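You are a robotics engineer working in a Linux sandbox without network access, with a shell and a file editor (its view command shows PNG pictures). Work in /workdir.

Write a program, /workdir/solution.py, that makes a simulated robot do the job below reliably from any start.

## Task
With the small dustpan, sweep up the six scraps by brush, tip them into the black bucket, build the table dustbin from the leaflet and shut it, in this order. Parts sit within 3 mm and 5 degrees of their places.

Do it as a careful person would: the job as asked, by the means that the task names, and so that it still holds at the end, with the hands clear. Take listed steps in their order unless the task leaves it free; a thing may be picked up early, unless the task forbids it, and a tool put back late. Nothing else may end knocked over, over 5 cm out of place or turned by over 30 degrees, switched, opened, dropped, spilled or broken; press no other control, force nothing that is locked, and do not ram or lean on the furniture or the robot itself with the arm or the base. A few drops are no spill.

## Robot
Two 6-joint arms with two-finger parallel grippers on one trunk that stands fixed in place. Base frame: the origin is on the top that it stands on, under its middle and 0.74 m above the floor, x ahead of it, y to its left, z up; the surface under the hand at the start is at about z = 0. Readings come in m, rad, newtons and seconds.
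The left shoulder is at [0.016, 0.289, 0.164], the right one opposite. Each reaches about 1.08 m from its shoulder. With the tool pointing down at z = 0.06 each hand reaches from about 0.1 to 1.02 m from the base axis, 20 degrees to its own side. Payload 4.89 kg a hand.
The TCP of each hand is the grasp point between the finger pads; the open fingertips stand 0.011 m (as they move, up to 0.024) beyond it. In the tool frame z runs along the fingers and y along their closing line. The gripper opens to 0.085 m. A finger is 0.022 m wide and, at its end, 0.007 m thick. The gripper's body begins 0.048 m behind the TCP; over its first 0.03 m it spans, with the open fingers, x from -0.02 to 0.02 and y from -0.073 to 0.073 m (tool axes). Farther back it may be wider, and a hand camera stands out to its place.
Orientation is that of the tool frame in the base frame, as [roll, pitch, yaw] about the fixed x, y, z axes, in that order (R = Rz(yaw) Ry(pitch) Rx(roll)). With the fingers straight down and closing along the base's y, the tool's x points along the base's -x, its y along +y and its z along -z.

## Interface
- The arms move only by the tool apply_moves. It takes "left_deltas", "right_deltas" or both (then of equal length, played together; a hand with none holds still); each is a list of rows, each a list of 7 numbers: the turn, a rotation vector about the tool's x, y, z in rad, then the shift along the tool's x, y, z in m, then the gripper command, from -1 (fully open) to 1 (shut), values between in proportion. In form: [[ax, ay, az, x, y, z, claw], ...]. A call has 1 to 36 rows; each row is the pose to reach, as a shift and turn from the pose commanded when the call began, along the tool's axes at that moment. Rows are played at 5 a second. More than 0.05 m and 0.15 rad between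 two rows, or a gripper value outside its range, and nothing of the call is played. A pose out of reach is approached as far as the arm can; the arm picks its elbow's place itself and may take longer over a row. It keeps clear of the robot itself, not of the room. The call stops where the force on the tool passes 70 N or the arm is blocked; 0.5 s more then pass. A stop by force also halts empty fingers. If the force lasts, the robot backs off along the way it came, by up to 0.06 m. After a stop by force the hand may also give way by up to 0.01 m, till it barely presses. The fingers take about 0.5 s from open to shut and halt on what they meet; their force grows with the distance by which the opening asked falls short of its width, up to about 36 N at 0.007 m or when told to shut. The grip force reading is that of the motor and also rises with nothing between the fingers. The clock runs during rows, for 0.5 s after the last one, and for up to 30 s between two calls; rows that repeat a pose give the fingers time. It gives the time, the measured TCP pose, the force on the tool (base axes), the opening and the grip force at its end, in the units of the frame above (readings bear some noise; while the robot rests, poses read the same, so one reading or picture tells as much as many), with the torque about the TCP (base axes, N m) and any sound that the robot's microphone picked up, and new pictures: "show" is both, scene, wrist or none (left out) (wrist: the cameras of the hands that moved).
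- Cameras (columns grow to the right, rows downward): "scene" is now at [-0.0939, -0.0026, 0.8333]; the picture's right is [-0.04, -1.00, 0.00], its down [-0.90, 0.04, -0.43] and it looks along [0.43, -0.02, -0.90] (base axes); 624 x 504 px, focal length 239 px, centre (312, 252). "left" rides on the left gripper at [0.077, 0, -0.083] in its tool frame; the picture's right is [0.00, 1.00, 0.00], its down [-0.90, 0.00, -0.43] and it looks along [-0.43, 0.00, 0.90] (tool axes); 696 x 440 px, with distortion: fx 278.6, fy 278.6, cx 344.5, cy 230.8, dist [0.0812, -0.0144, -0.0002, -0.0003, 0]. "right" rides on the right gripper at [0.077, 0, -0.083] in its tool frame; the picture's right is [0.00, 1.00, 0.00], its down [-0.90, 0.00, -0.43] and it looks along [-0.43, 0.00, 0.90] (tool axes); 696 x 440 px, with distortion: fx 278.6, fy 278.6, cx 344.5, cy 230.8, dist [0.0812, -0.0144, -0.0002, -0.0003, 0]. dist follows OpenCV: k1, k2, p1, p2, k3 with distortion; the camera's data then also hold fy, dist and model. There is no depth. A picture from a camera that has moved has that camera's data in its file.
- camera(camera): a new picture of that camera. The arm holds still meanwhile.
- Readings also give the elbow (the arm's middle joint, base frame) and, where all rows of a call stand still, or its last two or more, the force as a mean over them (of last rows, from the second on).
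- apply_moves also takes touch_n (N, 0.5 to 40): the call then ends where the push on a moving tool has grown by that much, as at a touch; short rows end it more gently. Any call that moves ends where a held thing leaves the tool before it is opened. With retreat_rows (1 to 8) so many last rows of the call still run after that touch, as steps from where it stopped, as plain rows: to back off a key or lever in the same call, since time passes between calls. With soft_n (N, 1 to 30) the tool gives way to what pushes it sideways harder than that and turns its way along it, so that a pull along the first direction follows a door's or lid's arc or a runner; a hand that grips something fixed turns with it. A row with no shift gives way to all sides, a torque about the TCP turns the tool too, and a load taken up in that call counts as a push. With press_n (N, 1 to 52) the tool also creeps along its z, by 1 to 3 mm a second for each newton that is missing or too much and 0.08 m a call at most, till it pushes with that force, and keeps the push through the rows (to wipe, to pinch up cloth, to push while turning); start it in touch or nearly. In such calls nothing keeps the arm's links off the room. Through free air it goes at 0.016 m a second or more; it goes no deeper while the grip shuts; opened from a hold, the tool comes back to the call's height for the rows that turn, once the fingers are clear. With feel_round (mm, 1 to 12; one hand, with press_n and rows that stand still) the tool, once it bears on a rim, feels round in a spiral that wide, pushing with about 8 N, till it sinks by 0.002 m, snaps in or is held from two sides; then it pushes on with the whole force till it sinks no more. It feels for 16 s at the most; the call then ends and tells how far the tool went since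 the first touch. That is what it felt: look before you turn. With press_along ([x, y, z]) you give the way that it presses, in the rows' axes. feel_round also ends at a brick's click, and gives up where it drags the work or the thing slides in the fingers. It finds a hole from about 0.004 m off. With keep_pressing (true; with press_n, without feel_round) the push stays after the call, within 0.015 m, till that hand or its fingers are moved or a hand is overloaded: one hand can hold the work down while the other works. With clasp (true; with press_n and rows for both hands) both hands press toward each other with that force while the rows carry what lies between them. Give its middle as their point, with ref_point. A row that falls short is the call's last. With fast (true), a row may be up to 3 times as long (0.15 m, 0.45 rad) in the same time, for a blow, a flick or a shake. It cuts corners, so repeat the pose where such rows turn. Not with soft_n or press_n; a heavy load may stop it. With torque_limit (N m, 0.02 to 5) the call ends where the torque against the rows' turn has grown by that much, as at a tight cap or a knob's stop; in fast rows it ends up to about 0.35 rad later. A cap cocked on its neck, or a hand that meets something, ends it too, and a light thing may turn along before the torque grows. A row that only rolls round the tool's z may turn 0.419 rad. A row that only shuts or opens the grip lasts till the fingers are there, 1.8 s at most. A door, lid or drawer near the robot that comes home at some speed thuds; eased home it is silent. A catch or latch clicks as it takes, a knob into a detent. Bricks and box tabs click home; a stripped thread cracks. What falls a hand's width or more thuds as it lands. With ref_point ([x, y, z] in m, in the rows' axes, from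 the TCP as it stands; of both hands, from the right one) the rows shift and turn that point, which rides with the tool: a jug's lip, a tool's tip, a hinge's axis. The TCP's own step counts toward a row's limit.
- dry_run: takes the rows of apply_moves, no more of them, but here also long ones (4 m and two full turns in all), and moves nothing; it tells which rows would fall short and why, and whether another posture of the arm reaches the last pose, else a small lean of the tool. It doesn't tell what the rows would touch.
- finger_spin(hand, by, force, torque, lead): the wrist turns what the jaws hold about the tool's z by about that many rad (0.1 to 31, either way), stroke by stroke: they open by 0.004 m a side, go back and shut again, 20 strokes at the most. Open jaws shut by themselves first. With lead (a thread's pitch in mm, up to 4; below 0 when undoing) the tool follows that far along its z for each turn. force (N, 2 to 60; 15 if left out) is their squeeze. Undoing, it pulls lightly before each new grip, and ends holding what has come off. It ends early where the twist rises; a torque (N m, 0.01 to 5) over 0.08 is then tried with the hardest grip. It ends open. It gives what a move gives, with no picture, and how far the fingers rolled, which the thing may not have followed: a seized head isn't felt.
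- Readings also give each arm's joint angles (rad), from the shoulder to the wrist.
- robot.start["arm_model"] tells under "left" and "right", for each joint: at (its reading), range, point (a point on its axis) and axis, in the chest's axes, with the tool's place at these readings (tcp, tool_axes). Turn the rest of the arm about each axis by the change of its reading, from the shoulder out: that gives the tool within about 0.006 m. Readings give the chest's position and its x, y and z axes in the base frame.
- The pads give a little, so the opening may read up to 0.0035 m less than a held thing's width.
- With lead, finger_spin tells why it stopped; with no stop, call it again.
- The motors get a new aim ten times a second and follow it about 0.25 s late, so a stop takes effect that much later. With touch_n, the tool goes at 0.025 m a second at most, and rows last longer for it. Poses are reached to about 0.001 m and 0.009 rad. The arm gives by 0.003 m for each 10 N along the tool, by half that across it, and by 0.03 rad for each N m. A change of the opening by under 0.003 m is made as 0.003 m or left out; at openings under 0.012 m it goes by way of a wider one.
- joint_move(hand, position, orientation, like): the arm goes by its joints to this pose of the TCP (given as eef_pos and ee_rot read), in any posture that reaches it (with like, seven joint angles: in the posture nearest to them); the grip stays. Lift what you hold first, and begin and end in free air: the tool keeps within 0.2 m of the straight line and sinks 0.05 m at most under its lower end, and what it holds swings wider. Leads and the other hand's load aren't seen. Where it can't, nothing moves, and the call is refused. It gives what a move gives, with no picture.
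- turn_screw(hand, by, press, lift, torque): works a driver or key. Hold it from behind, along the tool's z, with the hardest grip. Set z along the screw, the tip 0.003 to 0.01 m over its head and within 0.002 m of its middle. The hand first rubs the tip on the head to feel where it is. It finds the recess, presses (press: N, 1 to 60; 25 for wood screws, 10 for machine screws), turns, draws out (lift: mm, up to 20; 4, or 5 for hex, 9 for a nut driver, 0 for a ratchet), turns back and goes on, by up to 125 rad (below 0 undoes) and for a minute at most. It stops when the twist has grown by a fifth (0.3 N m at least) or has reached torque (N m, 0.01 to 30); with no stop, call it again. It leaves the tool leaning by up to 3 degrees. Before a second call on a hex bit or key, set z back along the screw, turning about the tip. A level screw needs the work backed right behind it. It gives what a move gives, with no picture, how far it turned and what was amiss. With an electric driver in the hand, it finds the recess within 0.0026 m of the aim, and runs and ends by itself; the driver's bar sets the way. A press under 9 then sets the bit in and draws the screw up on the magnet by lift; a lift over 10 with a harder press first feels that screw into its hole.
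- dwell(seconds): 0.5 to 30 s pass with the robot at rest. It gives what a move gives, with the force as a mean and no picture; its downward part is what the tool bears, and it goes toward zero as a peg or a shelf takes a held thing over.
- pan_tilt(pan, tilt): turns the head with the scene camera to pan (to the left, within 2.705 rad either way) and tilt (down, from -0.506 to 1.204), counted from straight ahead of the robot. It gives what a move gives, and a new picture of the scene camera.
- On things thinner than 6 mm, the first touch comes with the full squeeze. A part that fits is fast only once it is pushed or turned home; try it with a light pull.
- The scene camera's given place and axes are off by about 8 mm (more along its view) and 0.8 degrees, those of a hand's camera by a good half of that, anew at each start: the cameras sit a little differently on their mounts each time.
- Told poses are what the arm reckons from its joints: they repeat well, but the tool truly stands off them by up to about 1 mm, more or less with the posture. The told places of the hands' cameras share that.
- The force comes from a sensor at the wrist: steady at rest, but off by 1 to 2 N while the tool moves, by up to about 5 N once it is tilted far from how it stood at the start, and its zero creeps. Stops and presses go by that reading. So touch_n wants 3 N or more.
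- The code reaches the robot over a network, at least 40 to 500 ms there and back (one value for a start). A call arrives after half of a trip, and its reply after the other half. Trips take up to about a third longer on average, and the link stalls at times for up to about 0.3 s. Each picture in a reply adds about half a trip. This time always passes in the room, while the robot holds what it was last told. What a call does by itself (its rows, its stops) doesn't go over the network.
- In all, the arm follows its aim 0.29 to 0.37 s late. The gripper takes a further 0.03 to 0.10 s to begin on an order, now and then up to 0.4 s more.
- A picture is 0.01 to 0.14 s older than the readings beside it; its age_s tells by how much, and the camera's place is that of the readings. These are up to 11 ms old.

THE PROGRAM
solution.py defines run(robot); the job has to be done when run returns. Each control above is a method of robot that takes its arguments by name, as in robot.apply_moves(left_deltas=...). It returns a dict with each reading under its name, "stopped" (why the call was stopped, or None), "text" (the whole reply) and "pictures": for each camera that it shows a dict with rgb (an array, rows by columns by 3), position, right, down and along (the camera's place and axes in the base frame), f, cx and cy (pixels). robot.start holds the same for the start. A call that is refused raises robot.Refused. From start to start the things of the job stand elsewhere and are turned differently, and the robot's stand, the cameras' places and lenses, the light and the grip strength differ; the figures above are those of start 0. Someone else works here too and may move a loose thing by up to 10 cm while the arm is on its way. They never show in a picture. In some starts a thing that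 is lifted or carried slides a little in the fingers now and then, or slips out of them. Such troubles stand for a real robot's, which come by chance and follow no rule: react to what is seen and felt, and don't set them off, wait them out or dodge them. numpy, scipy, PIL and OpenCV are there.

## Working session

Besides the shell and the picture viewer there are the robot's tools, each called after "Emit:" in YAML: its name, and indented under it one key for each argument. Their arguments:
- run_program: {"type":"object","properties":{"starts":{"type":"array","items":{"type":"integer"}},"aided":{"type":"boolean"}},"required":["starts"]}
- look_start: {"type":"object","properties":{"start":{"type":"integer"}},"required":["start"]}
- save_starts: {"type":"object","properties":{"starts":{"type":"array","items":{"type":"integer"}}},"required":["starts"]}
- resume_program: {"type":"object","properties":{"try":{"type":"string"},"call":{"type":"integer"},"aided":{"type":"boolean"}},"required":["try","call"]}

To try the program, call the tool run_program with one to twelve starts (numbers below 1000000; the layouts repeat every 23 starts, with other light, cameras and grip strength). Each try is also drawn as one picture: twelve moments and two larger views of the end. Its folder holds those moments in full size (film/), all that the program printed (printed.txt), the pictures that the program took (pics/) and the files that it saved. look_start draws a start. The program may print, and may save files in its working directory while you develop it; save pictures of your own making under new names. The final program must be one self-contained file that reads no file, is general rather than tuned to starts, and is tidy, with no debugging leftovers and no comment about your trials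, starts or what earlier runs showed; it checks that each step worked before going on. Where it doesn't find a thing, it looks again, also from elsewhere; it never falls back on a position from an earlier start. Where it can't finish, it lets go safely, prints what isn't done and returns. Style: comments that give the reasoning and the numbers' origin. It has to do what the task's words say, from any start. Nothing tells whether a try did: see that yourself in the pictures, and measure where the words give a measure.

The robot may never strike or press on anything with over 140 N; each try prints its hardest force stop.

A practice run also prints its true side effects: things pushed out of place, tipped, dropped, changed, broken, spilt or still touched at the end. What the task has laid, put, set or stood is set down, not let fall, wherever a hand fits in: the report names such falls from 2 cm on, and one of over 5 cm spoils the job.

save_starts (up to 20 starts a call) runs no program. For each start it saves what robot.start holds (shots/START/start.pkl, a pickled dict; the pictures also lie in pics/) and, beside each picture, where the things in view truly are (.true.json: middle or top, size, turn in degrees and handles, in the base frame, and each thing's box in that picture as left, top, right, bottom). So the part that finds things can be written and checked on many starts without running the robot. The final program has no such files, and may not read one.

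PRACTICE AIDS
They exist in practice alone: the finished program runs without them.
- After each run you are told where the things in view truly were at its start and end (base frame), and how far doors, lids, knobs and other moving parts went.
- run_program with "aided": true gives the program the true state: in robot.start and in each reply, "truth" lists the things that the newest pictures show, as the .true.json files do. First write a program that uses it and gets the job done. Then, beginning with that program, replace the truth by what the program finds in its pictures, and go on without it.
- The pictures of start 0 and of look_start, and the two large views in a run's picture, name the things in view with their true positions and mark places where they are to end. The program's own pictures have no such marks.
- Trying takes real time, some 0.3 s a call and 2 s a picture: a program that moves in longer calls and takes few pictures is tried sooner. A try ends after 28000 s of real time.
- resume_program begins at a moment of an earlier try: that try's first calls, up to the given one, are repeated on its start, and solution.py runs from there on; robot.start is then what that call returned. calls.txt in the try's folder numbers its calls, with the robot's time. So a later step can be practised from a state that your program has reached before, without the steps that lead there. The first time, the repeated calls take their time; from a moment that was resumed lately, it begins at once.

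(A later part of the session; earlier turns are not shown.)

```bash
cd /workdir && W=175 ./lg 046_start2 | grep -v "\] locate .* | T \[ *-\?[0-1]\. " | tail -n +3
```

```text
[ 53 127] scraps pic 15 [(197, -205), (255, -169), (201, -131), (321, -201), (261, -227), (305, -133)]
[ 53 127] ==== 1 sweep the scraps into the bucket (real 125s)
[ 53 127] set_up 0.0
[ 53 127] find collar
[ 62 147] put_aside roll
[ 62 147] bring roll 0
[ 62 147] pick roll <right w60 c0.29 at[ 0. 0. 30.] lean0>
[ 66 176] fu roll pic19 0.68/150 d[ 0.4 -0. 0. ] 0.3deg (366.7 -257.8 0.0 y-55 t0.0) | T [0. 1. 0.] y-55.0 t0
[ 71 185] hold roll pic20 0.59/141 0.65/142 d[-0.1 0.5 -0. ] r[0.4 0.1 0.1] (366.6 -257.2 24.8 y-55 t0.8) | T [ 0. 0. -0.] y-55.0 t1
[ 71 185] put right to(430.0 -410.0 0.0 y-55 t0.0)
[ 75 192] hold roll pic21 0.59/141 0.66/140 d[-0.4 0.5 -0.1] r[0.2 0.2 0. ] (430.7 -410.1 25.1 y-55 t0.2) | T [0. 0. 0.] y-55.0 t2
[ 77 195] feel right True left [-0.1 -0.5 -4.7] F [1. 0. 1.]
[ 81 200] fu roll pic22 0.69/150 d[ 0.4 -0.2 0. ] 0.6deg (430.4 -410.2 -0.0 y-55 t0.0) | T [-0. 0. 0.] y-55.0 t0
[ 81 200] put_aside label
[ 81 200] bring label 0
[ 81 200] inspect label
[ 95 228] locate label 0.5 (348.0 -97.3 9.6 y13 t90.0) | T [2. 1. 1.] y104.0 t90
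[ 95 228] pick label <right w30 c0.61 at[-22. 0. 11.] lean0>
[ 99 250] fu label pic26 0.71/164 d[2.4 0.9 0. ] 1.1deg (350.4 -96.5 9.6 y14 t90.0) | T [-0. -0. 1.] y104.0 t90
[ 104 259] hold label pic27 0.56/137 0.72/135 SLID d[-0.8 0.5 0.8] r[-0.1 9.5 -0.2] (351.3 -95.5 35.2 y15 t99.8) | T [-1. -0. 2.] y104.0 t90
[ 104 259] put right to(409.3 -112.7 9.6 y14 t90.0)
[ 107 262] hold label pic28 0.75/133 0.74/131 d[-0. 0.3 -0. ] r[-0.4 -0.5 0.1] (409.0 -112.7 34.5 y15 t89.7) | T [-1. -1. 1.] y104.0 t80
[ 109 266] feel right True left [-0. -0.1 -4.7] F [1. 1. 0.]
[ 113 271] fu label pic29 0.73/164 d[-1.1 -0.6 0. ] 0.1deg (408.3 -113.3 9.6 y14 t90.0) | T [0. 1. 1.] y104.0 t90
[ 113 271] bring pan
[ 113 271] pick pan <left w18 c1.24 at[ -0. 117. 44.] lean15>
[ 119 284] fu pan pic30 0.54/269 d[0.6 1.2 0. ] 0.1deg (302.2 -349.9 0.0 y162 t0.0) | T [ 0. -1. 0.] y163.0 t0
[ 124 293] hold pan pic31 0.46/218 0.53/222 d[-1.5 -0.3 -0.9] r[-0.5 1.2 0.2] (301.1 -351.5 27.4 y162 t1.0) | T [ 1. 1. -1.] y162.0 t0
[ 124 293] put left to(136.0 -141.0 0.0 y75 t0.0)
[ 129 310] hold pan pic32 0.46/218 0.53/214 d[-0.5 -0.4 -0.8] r[-0.5 1.2 0.1] (135.9 -141.3 24.7 y75 t0.3) | T [ 1. 0. -1.] y75.0 t1
[ 131 314] feel left True left [-0.7 0.5 -5.4] F [ 0. 0. -1.]
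[ 135 319] fu pan pic33 0.48/274 d[-2.4 -1.2 0. ] 0.2deg (133.5 -142.5 -0.0 y75 t0.0) | T [2. 0. 0.] y75.0 t0
[ 135 319] bring bucket
[ 135 319] pick bucket <left w3 c2.38 at[ 2. 48. 120.] lean15>
[ 142 347] fu bucket pic34 0.68/187 d[-0.6 -1. 0. ] 0.4deg (256.4 390.8 -0.0 y-59 t0.0) | T [2. 0. 0.] y120.0 t0
[ 146 356] STOPPED stopped in row 7 (left hand): the held thing left the tool; the commanded pose is now the measured one
[ 146 356] RAISE Trouble the left hand stopped in row 7 (left hand): the held thing left the tool; the commanded pose is now the measured one in pick
[ 146 356] PRINT Trouble: the left hand stopped in row 7 (left hand): the held thing left the tool; the commanded pose is now the measured one.
[ 146 356] lose bucket
[ 146 356] find bucket
[ 156 373] pick bucket <left w3 c2.45 at[ 2. 48. 120.] lean15>
[ 160 381] fu bucket pic38 0.70/104 d[ 0.7 -0.5 0. ] 0.0deg (259.5 389.9 -0.0 y-60 t0.0) | T [1. 1. 0.] y120.0 t0
[ 165 390] hold bucket pic39 0.69/83 0.67/83 d[ 1.2 -0.6 -0.1] r[0.1 0. 0.2] (259.2 390.7 25.0 y-60 t0.1) | T [-0. 1. -0.] y120.0 t0
[ 165 390] put left to(330.0 480.0 0.0 y30 t0.0)
[ 166 394] STOPPED stopped in row 18 (left hand): the held thing left the tool; the commanded pose is now the measured one
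[ 166 394] RAISE Trouble the left hand stopped in row 18 (left hand): the held thing left the tool; the commanded pose is now the measured one in travel
[ 166 394] PRINT Trouble: the left hand stopped in row 18 (left hand): the held thing left the tool; the commanded pose is now the measured one.
[ 166 394] lose bucket
[ 166 394] find bucket
[ 175 413] pick bucket <left w3 c2.36 at[ 0. 48. 120.] lean3>
[ 180 427] fu bucket pic43 0.66/177 d[ 0. -0.5 0. ] 0.1deg (296.7 438.7 -0.0 y-6 t0.0) | T [0. 0. 0.] y174.0 t0
[ 185 436] hold bucket pic44 0.25/129 0.28/123 d[ 0. 0. -0.] r[0. 0. 0.] (294.1 438.7 23.9 y-6 t0.5) | T [ 7. 90. -2.] y174.0 t5
[ 185 436] RAISE Trouble the bucket is not seen in the fingers as it was gripped in pick
[ 185 436] PRINT Trouble: the bucket is not seen in the fingers as it was gripped.
[ 187 440] feel left True left [ -0.3 -0.8 -15.5] F [ 0. 0. -0.]
[ 190 445] lose bucket
[ 190 445] find bucket
[ 200 462] pick bucket <left w3 c2.61 at[ 0. 48. 130.] lean3>
[ 204 468] fu bucket pic48 0.71/133 d[ 0.2 -0.3 0. ] 0.2deg (303.1 530.4 0.0 y-6 t0.0) | T [-0. 1. 0.] y174.0 t0
[ 209 478] hold bucket pic49 0.74/108 0.74/115 d[ 0.3 -0.5 -0.1] r[0.1 0.1 0. ] (302.6 530.6 24.8 y-6 t0.2) | T [0. 1. 0.] y173.0 t0
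[ 209 478] put left to(330.0 480.0 0.0 y30 t0.0)
[ 212 482] hold bucket pic50 0.70/112 0.74/111 d[ 0.3 -0.2 0.2] r[-0.2 0. 0. ] (330.7 481.8 24.7 y30 t0.6) | T [-1. 1. -1.] y-150.0 t1
[ 214 486] feel left True left [ 0. 0.9 -4. ] F [0. 0. 1.]
[ 218 490] fu bucket pic51 0.68/134 d[-0.6 0.1 0. ] 0.3deg (329.4 480.1 0.0 y30 t0.0) | T [ 1. -0. 0.] y-150.0 t0
[ 218 490] brush_in 0.0
[ 218 490] pick brush <right w34 c0.38 at[ 3. 0. 55.] lean15>
[ 221 496] fu brush pic52 0.86/74 d[0.4 1. 0. ] 0.2deg (434.4 -291.6 -0.0 y-10 t0.0) | T [ 1. -0. 16.] y-10.0 t0
[ 226 504] hold brush pic53 0.64/76 0.78/75 d[-0.3 0.5 0.1] r[0.1 0.5 0.1] (433.9 -291.4 24.3 y-10 t0.6) | T [-0. -1. 16.] y-10.0 t0
[ 235 524] fu pan pic55 NOT 0.42/586 d[ 0. -0. 0.] 0.0deg (133.5 -142.5 -0.0 y75 t0.0) | T [2. 0. 0.] y75.0 t0
[ 235 524] find pan
[ 249 556] scraps pic 58 [(-46, -76), (-133, 19), (27, -61), (-8, -194), (4, -123), (52, -162), (-52, -144)]
[ 252 571] hold brush pic59 0.57/76 0.78/76 SLID d[-0.6 0.5 1.7] r[ 0.5 -0. 0.2] (364.8 -228.5 33.5 y72 t0.7) | T [ 0. -0. 18.] y72.0 t1
[ 254 576] feel right True left [-0.9 -0.2 -2.9] F [-0. -0. 0.]
[ 258 588] stroke True
[ 265 604] RAISE NoWay the left hand finds no way to [ 0.3 -0.19 0.14] in travel
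[ 265 604] RAISE NoWay the left hand finds no way to [ 0.2 -0.25 0.14] in travel
[ 268 609] fu pan pic61 0.48/517 d[-0.8 -0.6 0. ] 0.1deg (134.1 -142.7 -0.0 y75 t0.0) | T [2. 1. 0.] y75.0 t0
[ 268 609] scraps pic 61 [(54, -162), (-70, 0)]
[ 272 618] hold brush pic62 0.51/73 0.76/75 SLID d[-0.6 0.2 2.8] r[-0.4 1. -0. ] (340.7 -160.9 32.8 y91 t1.1) | T [ 1. 0. 18.] y91.0 t1
[ 274 624] feel right True left [-0.1 -0.5 -3.2] F [0. 0. 0.]
[ 278 636] stroke True
[ 285 651] RAISE NoWay the left hand finds no way to [ 0.3 -0.19 0.14] in travel
[ 291 673] fu pan pic64 NOT 0.42/526 d[0. 0. 0.] 0.0deg (134.1 -142.7 -0.0 y75 t0.0) | T [2. 1. 0.] y75.0 t0
[ 291 673] find pan
[ 295 680] RAISE Trouble the left hand fell 0.024 m and 1.56 rad short in travel
[ 295 680] TEXT ["left hand out of reach, approached as far as the arm can: row 11 (row 11: the arm would meet the robot's body; short by 0.005 m and 0.07 rad)"] left (54.2 -1
[ 295 680] PRINT Trouble: the left hand fell 0.024 m and 1.56 rad short.
[ 299 694] feel right True left [ -0.9 0.2 -12.4] F [-0. -1. 2.]
[ 302 699] lose brush
[ 302 699] brush_in 0.25
[ 302 699] find brush
[ 313 723] pick brush <right w34 c0.40 at[ 3. 0. 55.] lean15>
[ 318 732] fu brush pic69 0.84/74 d[0.2 0.7 0. ] 0.2deg (432.3 -291.0 -0.0 y-10 t0.0) | T [ 1. -0. 16.] y-10.0 t0
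[ 323 742] hold brush pic70 0.65/76 0.79/76 d[0.1 0.4 0.2] r[0.4 0.5 0. ] (431.9 -291.2 24.9 y-10 t0.9) | T [-0. -0. 16.] y-10.0 t0
[ 331 756] fu pan pic72 0.49/411 d[0.5 1. 0. ] 0.4deg (134.5 -142.3 -0.0 y75 t0.0) | T [ 1. -0. 0.] y75.0 t0
[ 331 756] scraps pic 72 [(-67, -1)]
[ 331 756] stroke False
[ 331 756] put_back brush
[ 331 756] put right to(434.4 -291.6 -0.0 y-10 t0.0)
[ 334 762] hold brush pic73 0.65/76 0.79/76 d[0.1 0.5 0.1] r[0.3 0.5 0. ] (434.1 -291.3 25.4 y-10 t0.2) | T [-0. -1. 17.] y-10.0 t1
[ 336 766] feel right True left [-0.4 0.1 -4.1] F [-1. -0. 2.]
[ 340 771] fu brush pic74 0.85/74 d[-2.6 0.6 0. ] 0.0deg (431.8 -291.0 -0.0 y-10 t0.0) | T [ 0. 0. 16.] y-10.0 t0
[ 340 771] tip 0.0
[ 340 771] pick pan <left w18 c2.14 at[ 0. 120. 44.] lean72>
[ 346 781] fu pan pic75 0.55/283 d[-0.9 -0.2 0. ] 0.3deg (133.7 -142.1 -0.0 y75 t0.0) | T [2. 0. 0.] y75.0 t0
[ 347 782] RAISE Trouble the left hand fell 0.022 m and 0.01 rad short in pick
[ 347 782] TEXT ["left hand out of reach, approached as far as the arm can: row 2 (row 2: the arm would meet the robot's body; short by 0.008 m and 0.0 rad)"] left (18.8 -110.
[ 347 782] PRINT Trouble: the left hand fell 0.022 m and 0.01 rad short.
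[ 347 782] tip 0.25
[ 347 782] pick pan <left w18 c2.28 at[ 0. 120. 44.] lean72>
[ 349 784] fu pan pic76 0.54/283 d[ 0. -0.1 0. ] 0.1deg (133.8 -142.0 -0.0 y75 t0.0) | T [2. 0. 0.] y75.0 t0
[ 350 785] RAISE Trouble the left hand fell 0.028 m and 0.01 rad short in pick
[ 350 785] TEXT ["left hand out of reach, approached as far as the arm can: row 1 (row 1: the arm would meet the robot's body; short by 0.004 m and 0.0 rad)"] left (17.7 -110.
[ 350 785] PRINT Trouble: the left hand fell 0.028 m and 0.01 rad short.
[ 350 785] tip 0.5
[ 350 785] pick pan <left w18 c2.44 at[ 0. 120. 44.] lean72>
[ 353 787] fu pan pic77 0.52/283 d[0.1 0.1 0. ] 0.1deg (133.9 -142.0 -0.0 y75 t0.0) | T [2. 0. 0.] y75.0 t0
[ 354 789] RAISE Trouble the left hand fell 0.025 m and 0.01 rad short in pick
[ 354 789] TEXT ["left hand out of reach, approached as far as the arm can: row 2 (row 2: the arm would meet the robot's body; short by 0.01 m and 0.0 rad)"] left (17.9 -111.4
[ 354 789] PRINT Trouble: the left hand fell 0.025 m and 0.01 rad short.
[ 354 789] tip 0.75
[ 354 789] pick pan <left w18 c2.54 at[ 0. 120. 44.] lean72>
[ 357 792] fu pan pic78 0.50/279 d[ 2.2 -0.5 0. ] 0.0deg (136.1 -142.5 -0.0 y75 t0.0) | T [-1. 1. 0.] y75.0 t0
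[ 358 793] RAISE Trouble the left hand fell 0.028 m and 0.01 rad short in pick
[ 358 793] TEXT ["left hand out of reach, approached as far as the arm can: row 2 (row 2: the arm would meet the robot's body; short by 0.012 m and 0.0 rad)"] left (18.7 -111.
[ 358 793] PRINT Trouble: the left hand fell 0.028 m and 0.01 rad short.
[ 358 793] tip 1.0
[ 358 793] pick pan <left w18 c2.51 at[ 0. 120. 44.] lean72>
[ 361 796] fu pan pic79 0.52/283 d[-2.2 0.5 0. ] 0.1deg (133.9 -142.1 -0.0 y75 t0.0) | T [2. 0. 0.] y75.0 t0
[ 362 797] RAISE Trouble the left hand fell 0.022 m and 0.01 rad short in pick
[ 362 797] TEXT ["left hand out of reach, approached as far as the arm can: row 2 (row 2: the arm would meet the robot's body; short by 0.008 m and 0.0 rad)"] left (19.3 -111.
[ 362 797] PRINT Trouble: the left hand fell 0.022 m and 0.01 rad short.
[ 362 797] PRINT Stopped: the left hand fell 0.022 m and 0.01 rad short
[ 366 808] END real 756s cpu 113
```

```bash
cd /workdir && W=215 ./lg 046_start0 | grep -E "scraps pic|stroke|PRINT|TEXT|====|set_up|brush_in|\] tip|pick|put " | cut -c1-215 | head -90
```

```text
[ 0 0] ==== 0 find the things (real 0s)
[ 52 125] scraps pic 15 [(212, -249), (196, -177), (330, -209), (258, -197), (280, -253), (294, -149)]
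[ 52 125] ==== 1 sweep the scraps into the bucket (real 122s)
[ 52 125] set_up 0.0
[ 52 125] pick pan <left w18 c1.05 at[ 0. 120. 44.] lean0>
[ 63 171] put left to(130.9 -187.1 0.0 y75 t0.0)
[ 76 220] TEXT ["left hand out of reach, approached as far as the arm can: row 3 (row 3: the arm would meet the robot's body; short by 0.009 m and 0.0 rad)"] left (17.8 -157.3 66.4 y136 t179.2) q[ 1.4 0.39 0. 1.87 2
[ 76 220] PRINT Trouble: the left hand fell 0.016 m and 0.01 rad short.
[ 97 274] pick pan <left w18 c1.06 at[ 0. 120. 44.] lean0>
[ 108 298] put left to(130.9 -187.1 0.0 y75 t0.0)
[ 120 345] TEXT ["left hand out of reach, approached as far as the arm can: row 2 (row 2: the arm would meet the robot's body; short by 0.004 m and 0.0 rad)"] left (15.8 -156.6 67.1 y111 t178.7) q[ 1.41 0.39 0. 1.86
[ 120 345] PRINT Trouble: the left hand fell 0.017 m and 0.01 rad short.
[ 141 398] pick pan <left w18 c1.38 at[ 0. 120. 44.] lean0>
[ 152 422] put left to(130.9 -187.1 0.0 y75 t0.0)
[ 164 469] TEXT ["left hand out of reach, approached as far as the arm can: row 2 (row 2: the arm would meet the robot's body; short by 0.007 m and 0.0 rad)"] left (18.3 -156.8 70.2 y139 t179.6) q[ 1.41 0.38 0. 1.87
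[ 164 469] PRINT Trouble: the left hand fell 0.019 m and 0.01 rad short.
[ 185 528] pick pan <left w18 c1.22 at[ 0. 120. 44.] lean0>
[ 196 552] put left to(130.9 -187.1 0.0 y75 t0.0)
[ 208 599] TEXT ["left hand out of reach, approached as far as the arm can: row 2 (row 2: the arm would meet the robot's body; short by 0.006 m and 0.0 rad)"] left (18.2 -156.9 66.7 y25 t179.2) q[ 1.41 0.39 0. 1.86 
[ 208 599] PRINT Trouble: the left hand fell 0.016 m and 0.02 rad short.
[ 229 654] pick pan <left w18 c1.34 at[ 0. 120. 44.] lean0>
[ 240 678] put left to(130.9 -187.1 0.0 y75 t0.0)
[ 254 700] TEXT ["left hand out of reach, approached as far as the arm can: row 2 (row 2: the arm would meet the robot's body; short by 0.008 m and 0.0 rad)"] left (15.2 -156.4 74.1 y123 t179.3) q[ 1.41 0.38 0. 1.86
[ 254 700] PRINT Trouble: the left hand fell 0.023 m and 0.01 rad short.
[ 270 764] PRINT Trouble: the left hand fell 0.023 m and 0.01 rad short.
[ 270 764] set_up 0.25
[ 281 787] pick pan <left w18 c1.06 at[ 0. 120. 44.] lean0>
[ 292 831] put left to(130.9 -187.1 0.0 y75 t0.0)
[ 302 876] TEXT ["left hand out of reach, approached as far as the arm can: row 2 (row 2: the arm would meet the robot's body; short by 0.013 m and 0.0 rad)"] left (16.7 -156.7 82.3 y-141 t179.5) q[ 1.41 0.36 0. 1.8
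[ 302 876] PRINT Trouble: the left hand fell 0.013 m and 0.00 rad short.
[ 323 930] pick pan <left w18 c1.17 at[ 0. 120. 44.] lean0>
[ 334 955] RAISE Trouble the fingers did not close as they should on the pan in pick
[ 334 955] PRINT Trouble: the fingers did not close as they should on the pan.
[ 344 975] pick pan <right w18 c0.92 at[ -0. 132. 44.] lean15>
[ 354 998] put right to(130.9 -187.1 0.0 y75 t0.0)
[ 364 1015] pick bucket <right w3 c1.71 at[ -0. -48. 120.] lean3>
[ 374 1051] put right to(530.0 -470.0 0.0 y-133 t0.0)
[ 385 1077] brush_in 0.0
[ 385 1077] pick brush <right w34 c0.35 at[-3. 0. 55.] lean15>
[ 406 1121] scraps pic 68 [(-37, -94), (28, -57), (23, -123), (81, -146), (-23, -158), (31, -195)]
[ 417 1156] stroke True
[ 445 1239] scraps pic 74 [(-51, -32), (83, -146)]
[ 445 1239] stroke False
[ 445 1239] put right to(435.9 -291.9 -0.0 y-10 t0.0)
[ 458 1274] tip 0.0
[ 458 1274] pick pan <right w18 c0.96 at[ 0. 126. 43.] lean42>
[ 493 1354] pick pan <left w18 c1.05 at[ 0. 120. 44.] lean0>
[ 501 1375] TEXT ["left hand out of reach, approached as far as the arm can: row 4 (row 4: the arm would meet the robot's body; short by 0.006 m and 0.0 rad)"] left (19.2 -156.5 75.1 y176 t179.8) q[ 1.41 0.37 0. 1.8
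[ 501 1375] PRINT Trouble: the left hand fell 0.031 m and 0.01 rad short.
[ 501 1375] pick pan <left w18 c1.12 at[ 0. 120. 44.] lean0>
[ 508 1387] TEXT ["left hand out of reach, approached as far as the arm can: row 2 (row 2: the arm would meet the robot's body; short by 0.007 m and 0.0 rad)"] left (15.7 -155.1 95.0 y164 t180.0) q[1.41 0.34 0. 1.85
[ 508 1387] PRINT Trouble: the left hand fell 0.051 m and 0.00 rad short.
[ 508 1387] pick pan <left w18 c1.14 at[ 0. 120. 44.] lean0>
[ 513 1397] TEXT ["left hand out of reach, approached as far as the arm can: row 1 (row 1: the arm would meet the robot's body; short by 0.003 m and 0.0 rad)"] left (17.6 -156.9 84.7 y64 t179.7) q[ 1.41 0.36 0. 1.86
[ 513 1397] PRINT Trouble: the left hand fell 0.040 m and 0.01 rad short.
[ 513 1397] pick pan <left w18 c1.14 at[ 0. 120. 44.] lean0>
[ 518 1407] TEXT ["left hand out of reach, approached as far as the arm can: row 1 (row 1: the arm would meet the robot's body; short by 0.004 m and 0.0 rad)"] left (14.9 -156.5 91.7 y164 t179.9) q[1.42 0.35 0. 1.85
[ 518 1407] PRINT Trouble: the left hand fell 0.047 m and 0.00 rad short.
[ 518 1407] pick pan <left w18 c1.34 at[ 0. 120. 44.] lean0>
[ 521 1410] RAISE Trouble the left hand fell 0.012 m and 0.00 rad short in pick
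[ 521 1410] TEXT ["left hand out of reach, approached as far as the arm can: row 3 (row 3: the arm would meet the robot's body; short by 0.008 m and 0.0 rad)"] left (15.8 -155.4 96.9 y-92 t179.9) q[1.41 0.34 0. 1.85
[ 521 1410] PRINT Trouble: the left hand fell 0.012 m and 0.00 rad short.
[ 521 1410] PRINT Trouble: the left hand fell 0.012 m and 0.00 rad short.
[ 559 1481] scraps pic 100 [(149, -245)]
[ 568 1496] scraps pic 103 [(149, -245), (295, -149)]
[ 577 1510] scraps pic 106 [(149, -245), (295, -149)]
[ 577 1510] set_up 0.0
[ 577 1510] pick pan <right w18 c0.20 at[ 0. 120. 44.] lean0>
[ 586 1553] put right to(182.8 -254.1 0.0 y-105 t0.0)
[ 597 1574] brush_in 0.0
[ 597 1574] pick brush <right w34 c0.35 at[-3. 0. 55.] lean15>
[ 617 1619] scraps pic 114 [(-132, 83), (-1, -31)]
[ 628 1649] stroke True
[ 635 1669] scraps pic 117 [(-132, 84)]
[ 635 1669] stroke False
[ 635 1669] put right to(435.9 -291.9 -0.0 y-10 t0.0)
[ 646 1695] tip 0.0
[ 646 1695] pick pan <right w18 c0.99 at[ 0. 129. 41.] lean27>
[ 680 1781] pick pan <left w18 c1.28 at[ 0. 120. 44.] lean0>
[ 691 1805] put left to(302.6 -489.9 0.0 y37 t0.0)
[ 740 1912] scraps pic 141 [(295, -149)]
[ 750 1930] scraps pic 144 [(295, -149)]
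[ 750 1930] set_up 0.0
[ 750 1930] pick pan <left w18 c1.05 at[ 0. 120. 44.] lean0>
[ 762 1976] put left to(235.0 -149.0 0.0 y90 t0.0)
[ 774 2000] brush_in 0.0
[ 774 2000] pick brush <right w34 c0.27 at[ 0. 0. 55.] lean0>
[ 793 2039] scraps pic 152 [(0, -57)]
[ 804 2068] stroke True
[ 828 2114] scraps pic 158 [(-9, -14)]
```

```bash
cd /workdir && for s in 0 1 2; do tail -1 runs/046_start$s/log.txt; stat -c '%w | %y %n' runs/046_start$s/log.txt; done; W=330 ./lg 046_start0 | grep -E "TEXT" | sed 's/.*row/row/' | cut -c1-260 | awk 'NR==1||NR>11'; W=330 ./lg 046_start1 | grep TEXT| sed 's/.*row/row/' | cut -c1-260;  W=330 ./lg 046_start2 | grep TEXT | head -2| sed 's/.*row/row/' | cut -c1-260; cat src/20_body.py
```

```text
[1472  3653] END real 2947s cpu 323
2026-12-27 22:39:00.666531890 +0000 | 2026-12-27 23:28:07.864268533 +0000 runs/046_start0/log.txt
[ 300   702] END real 633s cpu 86
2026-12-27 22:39:00.690531891 +0000 | 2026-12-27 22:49:33.771234515 +0000 runs/046_start1/log.txt
[ 366   808] END real 756s cpu 113
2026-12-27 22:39:00.670531890 +0000 | 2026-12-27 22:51:36.582667677 +0000 runs/046_start2/log.txt
row 3: the arm would meet the robot's body; short by 0.009 m and 0.0 rad)"] left (17.8 -157.3 66.4 y136 t179.2) q[ 1.4 0.39 0. 1.87 2.25 1.56 -2. ] right (454.6 -563.2 380.0 y-37 t179.8) q[-0.67 -0.22 0. 1.68 1.46 1.57 -0.32]
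row 3: the arm would meet the robot's body; short by 0.016 m and 0.052 rad)"] left (37.0 -162.3 211.4 y8 t160.8) q[1.52 0.28 0. 1.63 1.88 1.91 1.66] right (381.7 -690.0 380.3 y-156 t178.6) q[-1.03 -0.23 0. 1.69 1.48 1.55 2.77]
row 1: the arm would meet the robot's body; short by 0.026 m and 0.0 rad)"] left (156.7 495.3 300.2 y-2 t164.5) q[-1.29 -0.97 0. 2.18 1.14 1.83 -1.28] right (181.5 -133.7 273.7 y138 t164.4) q[ 0.94 -0.44 0. 2.11 1.65 1.84 -1.49]
row 11: the arm would meet the robot's body; short by 0.005 m and 0.07 rad)"] left (54.2 -19.4 190.0 y4 t177.1) q[ 1.3 -0.09 0. 2.07 1.99 1.62 1.44] right (-150.0 -784.2 500.3 y-171 t166.1) q[-2.49 -0.03 0. 1.16 0.92 1.46 0.48]
row 2: the arm would meet the robot's body; short by 0.008 m and 0.0 rad)"] left (18.8 -110.7 106.9 y129 t179.7) q[ 1.39 0.23 0. 1.96 2.19 1.57 -2.02] right (455.1 -563.9 379.3 y160 t179.8) q[-0.68 -0.22 0. 1.68 1.46 1.57 -0.33]
# ---------------------------------------------------------------------------------------
# The robot's body. The link lengths are those of robot.start["arm_model"]; the left arm is
# the mirror image of the right one. The robot keeps clear only of itself, so the arms are
# modelled as chains of balls to keep them off the room and the things.
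# ---------------------------------------------------------------------------------------

MIRROR = {"left": np.array([1.0, -1.0, 1.0]), "right": np.ones(3)}
SHOULDER = np.array([0.06, -0.42, 0.1638])
UPPER_ARM, FOREARM, SIDE_STEP, WRIST_LINK, HAND_LENGTH = 0.425, 0.392, 0.134, 0.1, 0.242
# Joint ranges less a reserve. The elbow is stopped by the upper arm at 2.78 rad, and both it
# and the fifth joint are kept off their stretched positions, where the arm is hard to steer.
JOINT_LOW = np.array([-2.9, -1.55, 0.45, -1.05, 0.35, -2.98])
JOINT_HIGH = np.array([2.9, 1.85, 2.75, 4.65, 2.79, 2.98])
FULL_GAP = 0.085
UP = np.array([0.0, 0.0, 1.0])


def tip_reach(gap):
    """How far the fingertips stand beyond the TCP. The fingers swing on 57 mm links, from
    11 mm when open to 24 mm when shut."""
    return np.sqrt(0.0571 ** 2 - (gap / 2 - 0.0049) ** 2) - 0.0325


def joints(hand, poses):
    """Joint angles for tool poses (elbow up), and how far each lies inside the ranges."""
    x, z = poses[:, :3, 0] * MIRROR[hand], poses[:, :3, 2] * MIRROR[hand]
    wrist = poses[:, :3, 3] * MIRROR[hand] - HAND_LENGTH * z - SHOULDER
    radius = np.maximum(np.hypot(wrist[:, 0], wrist[:, 1]), SIDE_STEP)
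    q1 = np.arctan2(wrist[:, 1], wrist[:, 0]) - np.arcsin(SIDE_STEP / radius)
    ahead = np.stack([np.cos(q1), np.sin(q1), 0 * q1], 1)
    inward = np.cross(UP, ahead)
    link = np.cross(z, inward)
    q5 = np.arctan2(norm(link), dot(z, inward))
    link /= norm(link)[:, None] + 1e-12
    out, high = dot(wrist - WRIST_LINK * link, ahead), (wrist - WRIST_LINK * link)[:, 2]
    cosine = (out ** 2 + high ** 2 - UPPER_ARM ** 2 - FOREARM ** 2) / (2 * UPPER_ARM * FOREARM)
    q3 = np.arccos(np.clip(cosine, -1, 1))
    q2 = np.arctan2(out, high) - np.arctan2(FOREARM * np.sin(q3), UPPER_ARM + FOREARM * np.cos(q3))
    q4 = q2 + q3 + np.arctan2(link[:, 2], dot(link, ahead))
    q6 = np.arctan2(-dot(x, np.cross(z, link)), -dot(x, link))
    angles = np.stack([q1, q2, q3, q4, q5, q6], 1)
    reserve = np.minimum(angles - JOINT_LOW, JOINT_HIGH - angles).min(1)
    return angles, np.minimum(reserve, 10 * (radius - SIDE_STEP - 0.015))


def arm_balls(hand, poses, angles):
    """Centres (pose, ball, xyz) and radii of the balls round the arm's links, base first."""
    q1, q2, q3 = angles[:, :1], angles[:, 1:2], angles[:, 2:3]
    ahead = np.concatenate([np.cos(q1), np.sin(q1), 0 * q1], 1)
    inward = np.cross(UP, ahead)
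    shoulder = SHOULDER + 0 * ahead
    elbow = shoulder + UPPER_ARM * (np.sin(q2) * ahead + np.cos(q2) * UP)
    joint4 = elbow + FOREARM * (np.sin(q2 + q3) * ahead + np.cos(q2 + q3) * UP)
    z = poses[:, :3, 2] * MIRROR[hand]
    wrist = poses[:, :3, 3] * MIRROR[hand] - HAND_LENGTH * z
    links = ((shoulder - 0.15 * UP, shoulder + 0.02 * UP, 0.064, 4),
             (shoulder + 0.05 * inward, shoulder + 0.158 * inward, 0.06, 5),
             (shoulder + 0.138 * inward, elbow + 0.138 * inward, 0.053, 11),
             (elbow + 0.02 * inward, elbow + 0.147 * inward, 0.058, 4),
             (elbow + 0.007 * inward, joint4 + 0.007 * inward, 0.042, 10),
             (joint4 - 0.013 * inward, joint4 + 0.127 * inward, 0.043, 4),
             (joint4 + SIDE_STEP * inward, wrist, 0.043, 3),
             (wrist - 0.02 * z, wrist + 0.13 * z, 0.043, 6))
    centres = [a[:, None] + (b - a)[:, None] * np.linspace(0, 1, n)[:, None] for a, b, _, n in links]
    radii = np.concatenate([np.full(n, radius) for _, _, radius, n in links])
    return np.concatenate(centres, 1) * MIRROR[hand], radii


def finger_balls(side):
    """Rows as in HAND for one finger: its pad, 22 mm wide and 7 mm thick, and the links behind
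    the pad, which bulge outward."""
    pad = [(x, 0.0035, 1, -back, 1, 0.0038) for back in (0.0035, 0.009, 0.015) for x in (-0.008, -0.003, 0.003, 0.008)]
    links = [(0.0055, 0.006, 1, -0.024, 1, 0.006), (0.0055, 0.007, 1, -0.034, 1, 0.007), (0.010, 0.009, 1, -0.046, 1, 0.009),
             (0.007, 0.023, 1, -0.052, 1, 0.009), (0.007, 0.043, 0.4, -0.062, 0.5, 0.012), (0.007, 0.054, 0, -0.102, 1.5, 0.014)]
    return np.concatenate([pad, links, np.array(links) * (-1, 1, 1, 1, 1, 1)]) * (1, side, side, 1, 1, 1)


# Balls round the gripper's body, its camera and its fingers, in the tool frame. A row holds x,
# y and its growth with half the gap, z and its growth with the fingertips' reach, and the radius.
HAND = np.concatenate([[(0, 0, 0, -0.098, 0, 0.036), (0, 0.026, 0, -0.088, 0, 0.024), (0, -0.026, 0, -0.088, 0, 0.024),
                        (0.077, 0, 0, -0.095, 0, 0.026), (0.05, 0, 0, -0.112, 0, 0.022)], finger_balls(-1), finger_balls(1)])
NO_LOAD = np.zeros((0, 3))


def hand_balls(gaps):
    """The centres (gap, ball, xyz) of the hand's balls in the tool frame."""
    gaps = np.reshape(gaps, (-1, 1))
    return np.stack([HAND[:, 0] + 0 * gaps, HAND[:, 1] + HAND[:, 2] * gaps / 2, HAND[:, 3] + HAND[:, 4] * tip_reach(gaps)], -1)


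def carried(poses, points):
    """Where points of the tool frame are (pose, point, xyz) at these poses."""
    return points @ poses[:, :3, :3].transpose(0, 2, 1) + poses[:, None, :3, 3]


def figure(hand, poses, gaps, load=NO_LOAD):
    """An arm with its hand and the points of its load, as balls (pose, ball, x y z radius)."""
    arm, radii = arm_balls(hand, poses, joints(hand, poses)[0])
    centres = np.concatenate([arm, carried(poses, hand_balls(gaps)), carried(poses, load)], 1)
    radii = np.concatenate([radii, HAND[:, 5], np.zeros(len(load))])
    return np.dstack([centres, np.broadcast_to(radii, centres.shape[:2])]).astype("f4")


# The parts of a figure.
COLUMN, LOWER_ARM, FOREARM_BALLS, WRIST_BALLS = slice(0, 4), slice(0, 20), slice(24, 31), slice(38, 47)
ARM_BALLS, HAND_BALLS, LOAD_BALLS = slice(4, 47), slice(47, 47 + len(HAND)), slice(47 + len(HAND), None)
# The camera mast: its foot at the origin, and the pole 0.1 m behind that.
MAST = np.array([(0, 0, 0.01, 0.052), (0, 0, 0.05, 0.05), (-0.05, 0, 0.07, 0.035)]
                + [(-0.1, 0, z, 0.028) for z in np.arange(0.08, 0.85, 0.04)], "f4")


def from_feet(points):
    """How far points lie, seen from above, from the feet of the arms and of the mast."""
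    feet = ((0.06, 0.42, 0.076), (0.06, -0.42, 0.076), (0, 0, 0.052))
    return np.min([norm(points[..., :2] - (x, y)) - radius for x, y, radius in feet], 0)


def ball_gaps(a, b):
    """For each pose the least gap between two sets of balls; either may be the same for all poses."""
    p, q = a[..., :3], b[..., :3]
    square = dot(p, p)[..., :, None] + dot(q, q)[..., None, :] - 2 * p @ np.swapaxes(q, -1, -2)
    return (np.sqrt(np.maximum(square, 0)) - a[..., :, None, 3] - b[..., None, :, 3]).min((-1, -2), initial=1.0)


def swing(hand, a, b, winding=0):
    """Poses from a (left out) to b, along which the base joint turns one way only, so that
    the low shoulder sweeps no farther than it does at the ends. The tool turns about the
    vertical (winding adds full turns to that), which keeps a level load level."""
    ends = np.stack([a, b])
    q1 = joints(hand, ends)[0][:, 0]
    wrist = (ends[:, :3, 3] - HAND_LENGTH * ends[:, :3, 2]) * MIRROR[hand] - SHOULDER
    out = np.sqrt(np.maximum(dot(wrist[:, :2], wrist[:, :2]) - SIDE_STEP ** 2, 0))
    yaw = yaw_of(b @ inverse(a)) + 2 * math.pi * winding
    lean = rotvec(inverse(a) @ turn(z=-yaw) @ b)
    way = math.hypot(np.ptp(q1) * (out.max() + 0.1), norm(wrist[1] - wrist[0])) + HAND_LENGTH * norm(lean)
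    count = max(2, math.ceil(max(way / 0.02, math.hypot(yaw, norm(lean)) / 0.05)))
    part = np.arange(1, count + 1) / count
    q, r, high = (v[0] + part * (v[1] - v[0]) for v in (q1, out, wrist[:, 2]))
    centre = np.stack([r * np.cos(q) - SIDE_STEP * np.sin(q), r * np.sin(q) + SIDE_STEP * np.cos(q), high], 1)
    poses = np.tile(np.eye(4), (count, 1, 1))
    poses[:, :3, :3] = (Rotation.from_rotvec(part[:, None] * yaw * UP).as_matrix() @ a[:3, :3]
                        @ Rotation.from_rotvec(part[:, None] * lean).as_matrix())
    poses[:, :3, 3] = (centre + SHOULDER) * MIRROR[hand] + HAND_LENGTH * poses[:, :3, 2]
    poses[-1] = b
    return poses
```

```bash
cd /workdir && W=200 ./lg 046_start0 | grep -E "scraps pic|stroke|PRINT|====|set_up|\] tip|SLID" | cut -c1-150 | tail -n +44; cat src/56_grasps.py
```

```text
[ 942 2400] scraps pic 179 [(126, -28), (-5, -14)]
[ 942 2400] stroke False
[ 953 2429] tip 0.0
[1056 2633] scraps pic 205 [(41, -137)]
[1066 2654] scraps pic 208 [(41, -137)]
[1066 2654] set_up 0.0
[1127 2815] scraps pic 219 [(1, -33)]
[1139 2854] stroke True
[1162 2910] scraps pic 225 []
[1174 2940] tip 0.0
[1271 3157] scraps pic 250 [(261, -377)]
[1271 3157] set_up 0.0
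[1331 3319] scraps pic 261 []
[1343 3348] tip 0.0
[1359 3382] hold pan pic267 0.56/87 0.70/87 SLID d[ 1.3 0.4 -0.9] r[0.1 0.5 0.1] (520.1 -462.3 153.8 y46 t6.2) | T [ 2. -2. 1.] y46.0 t6
[1387 3452] PRINT Trouble: the left hand finds no way to [ 0.23 -0.39 0.07].
[1468 3642] scraps pic 290 [(257, -377)]
[1468 3642] PRINT Stopped: 1 scraps are still on the table
# ---------------------------------------------------------------------------------------
# Grasps.
# ---------------------------------------------------------------------------------------

# The tool's pose in the thing's frame, the width between the pads, the opening with which the
# hand comes, and a cost: 0 for a grasp as good as can be, about 1 for a poor one.
Grasp = collections.namedtuple("Grasp", "pose width opening cost")
LEANS = np.array([0, -15, 15, -30, 30, -45, 45]) * DEG


def pinches(place, heading, width, depths, leans=LEANS, cost=0.0, slant=0.0):
    """Grasps from above at a place (mm), closing along the y of a frame turned by the heading.
    The fingertips go beyond the place by one of the depths (mm, the best first), and the hand
    leans about its closing line. Slant is the lean of the pinched wall itself."""
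    frame = shift(*np.array(place) * MM) @ turn(z=heading) @ turn(x=slant) @ DOWN
    return [Grasp(frame @ turn(y=lean) @ turn(z=flip) @ shift(z=depth * MM - tip_reach(width * MM)), width * MM,
                  (width + 2 * play) * MM, cost + 0.15 * rank + 0.3 * (play < 5))
            for rank, depth in enumerate(depths) for lean in leans for flip in (0, math.pi) for play in (6, 3.5)]


def wall_pinches(wide, deep, top, width, depths, offsets=(0,), **more):
    """Pinches of each wall of a tube, whose walls' middles lie wide and deep apart. The thing's
    weight twists a pinch that is off the middle of a wall."""
    return [grasp for quarter in range(4) for offset in offsets
            for grasp in pinches(apply(turn(z=quarter * math.pi / 2), (offset, (deep, wide)[quarter % 2] / 2, top)),
                                 quarter * math.pi / 2, width, depths, cost=abs(offset) / 150 + 0.1 * (quarter % 2), **more)]


def all_round(middle, width, frame=np.eye(4), cost=0.0, depths=(7, 2, -3), offsets=(0, -4, 4)):
    """Pinches across the y of a frame, from every side: for small things, which may lie anyhow."""
    return [grasp._replace(pose=shift(*np.array(middle) * MM) @ frame @ turn(y=angle) @ grasp.pose)
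            for angle in np.arange(0, 360, 15) * DEG for offset in offsets
            for grasp in pinches((offset, 0, 0), 0, width, depths, leans=(0,), cost=cost + abs(offset) / 30)]


def fitting(grasps, *things):
    """The grasps in which the hand, open or shut, presses into the things with nothing but its pads' faces."""
    poses = np.array([grasp.pose for grasp in grasps])
    fine = np.ones(len(grasps), bool)
    for gaps, spare in (([grasp.opening for grasp in grasps], 1.5 * MM), ([grasp.width for grasp in grasps], -0.8 * MM)):
        for back in (0, 0.012, 0.03) if spare > 0 else (0,):
            room = distance_to(things, carried(poses @ shift(z=-back), hand_balls(gaps)), 0.05) - HAND[:, 5]
            fine &= room.min(1) > spare
    return list(itertools.compress(grasps, fine))


@functools.cache
def grasps_of(name):
    """The widths are those that the fingers read on the parts."""
    across_x, across_z = turn(z=math.pi / 2), turn(x=math.pi / 2)
    thing = Thing(name, KINDS[name].shape, np.eye(4))
    if name == "collar":      # by a wall and the ledge above it, beside the tenons
        return fitting(wall_pinches(123, 103, 30, 15, (20, 15), (0, -24, 24, -30, 30)), thing, open_lid())
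    if name in TENONS:
        # On the bin a finger has no room behind the label, whose plate is wider than its body.
        by_plate = all_round((7, 0, 12), 42, depths=(7, 3), offsets=(0,)) if name == "label" else []
        thickness = 16.6 if name == "label" else 14
        return fitting(by_plate + all_round((0, 0, 11), 30) + all_round((thickness / 2 - 7, 0, 11), thickness, across_x, 0.4)
                       + all_round((0, 0, 11), 22, across_z, 0.2), thing)
    return fitting({
        # Between its pockets the plinth has a block, which is over its middle.
        "plinth": lambda: pinches((0, 0, 20.5), math.pi / 2, 49, (6.5, 4.5), LEANS[:5]),
        # In its pocket a roll stands out by little more than half, so it is best held by its ends.
        "roll": lambda: (all_round((0, 0, 12.5), 60, depths=(1, -2), offsets=(0,))
                         + all_round((0, 0, 12.5), 25, across_x, 0.5, depths=(5,), offsets=(0,))),
        "pod": lambda: [grasp for heading in np.arange(0, 180, 20) * DEG
                        for grasp in all_round((0, 0, 14), 28, turn(z=heading), depths=(2,), offsets=(0,))],
        # The shell's pinch takes in its flange; in the shell the bucket stands out by only 10 mm.
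        "shell": lambda: wall_pinches(130.5, 110.5, 138, 6.5, (25,)),
        "bucket": lambda: wall_pinches(115, 95, 114, 3, (18, 8, 6), slant=-math.atan2(5, 114)),
        # The hoop droops out of a pinch that takes in less than two thirds of its height.
        "hoop": lambda: wall_pinches(124.3, 104.3, 12, 4.2, (8,), (0, -20, 20), leans=LEANS[:5]),
        # Where the pan's handle is out of reach, a wall will do; the fingers stay above the scraps.
        "pan": lambda: ([grasp for y in (120, 135) for grasp in pinches((0, y, 32), math.pi / 2, 17.5, (12,), cost=(y - 120) / 100)]
                        + [grasp for x in (-53.5, 53.5) for grasp in pinches((x, 76, 35), math.pi / 2, 3, (13,), cost=1.5)]),
        "brush": lambda: pinches((0, 0, 42), 0, 33.5, (10, 6)),
    }[name](), thing)


def open_lid():
    return Thing("lid", LID, HINGE @ turn(x=-LID_OPEN))
```

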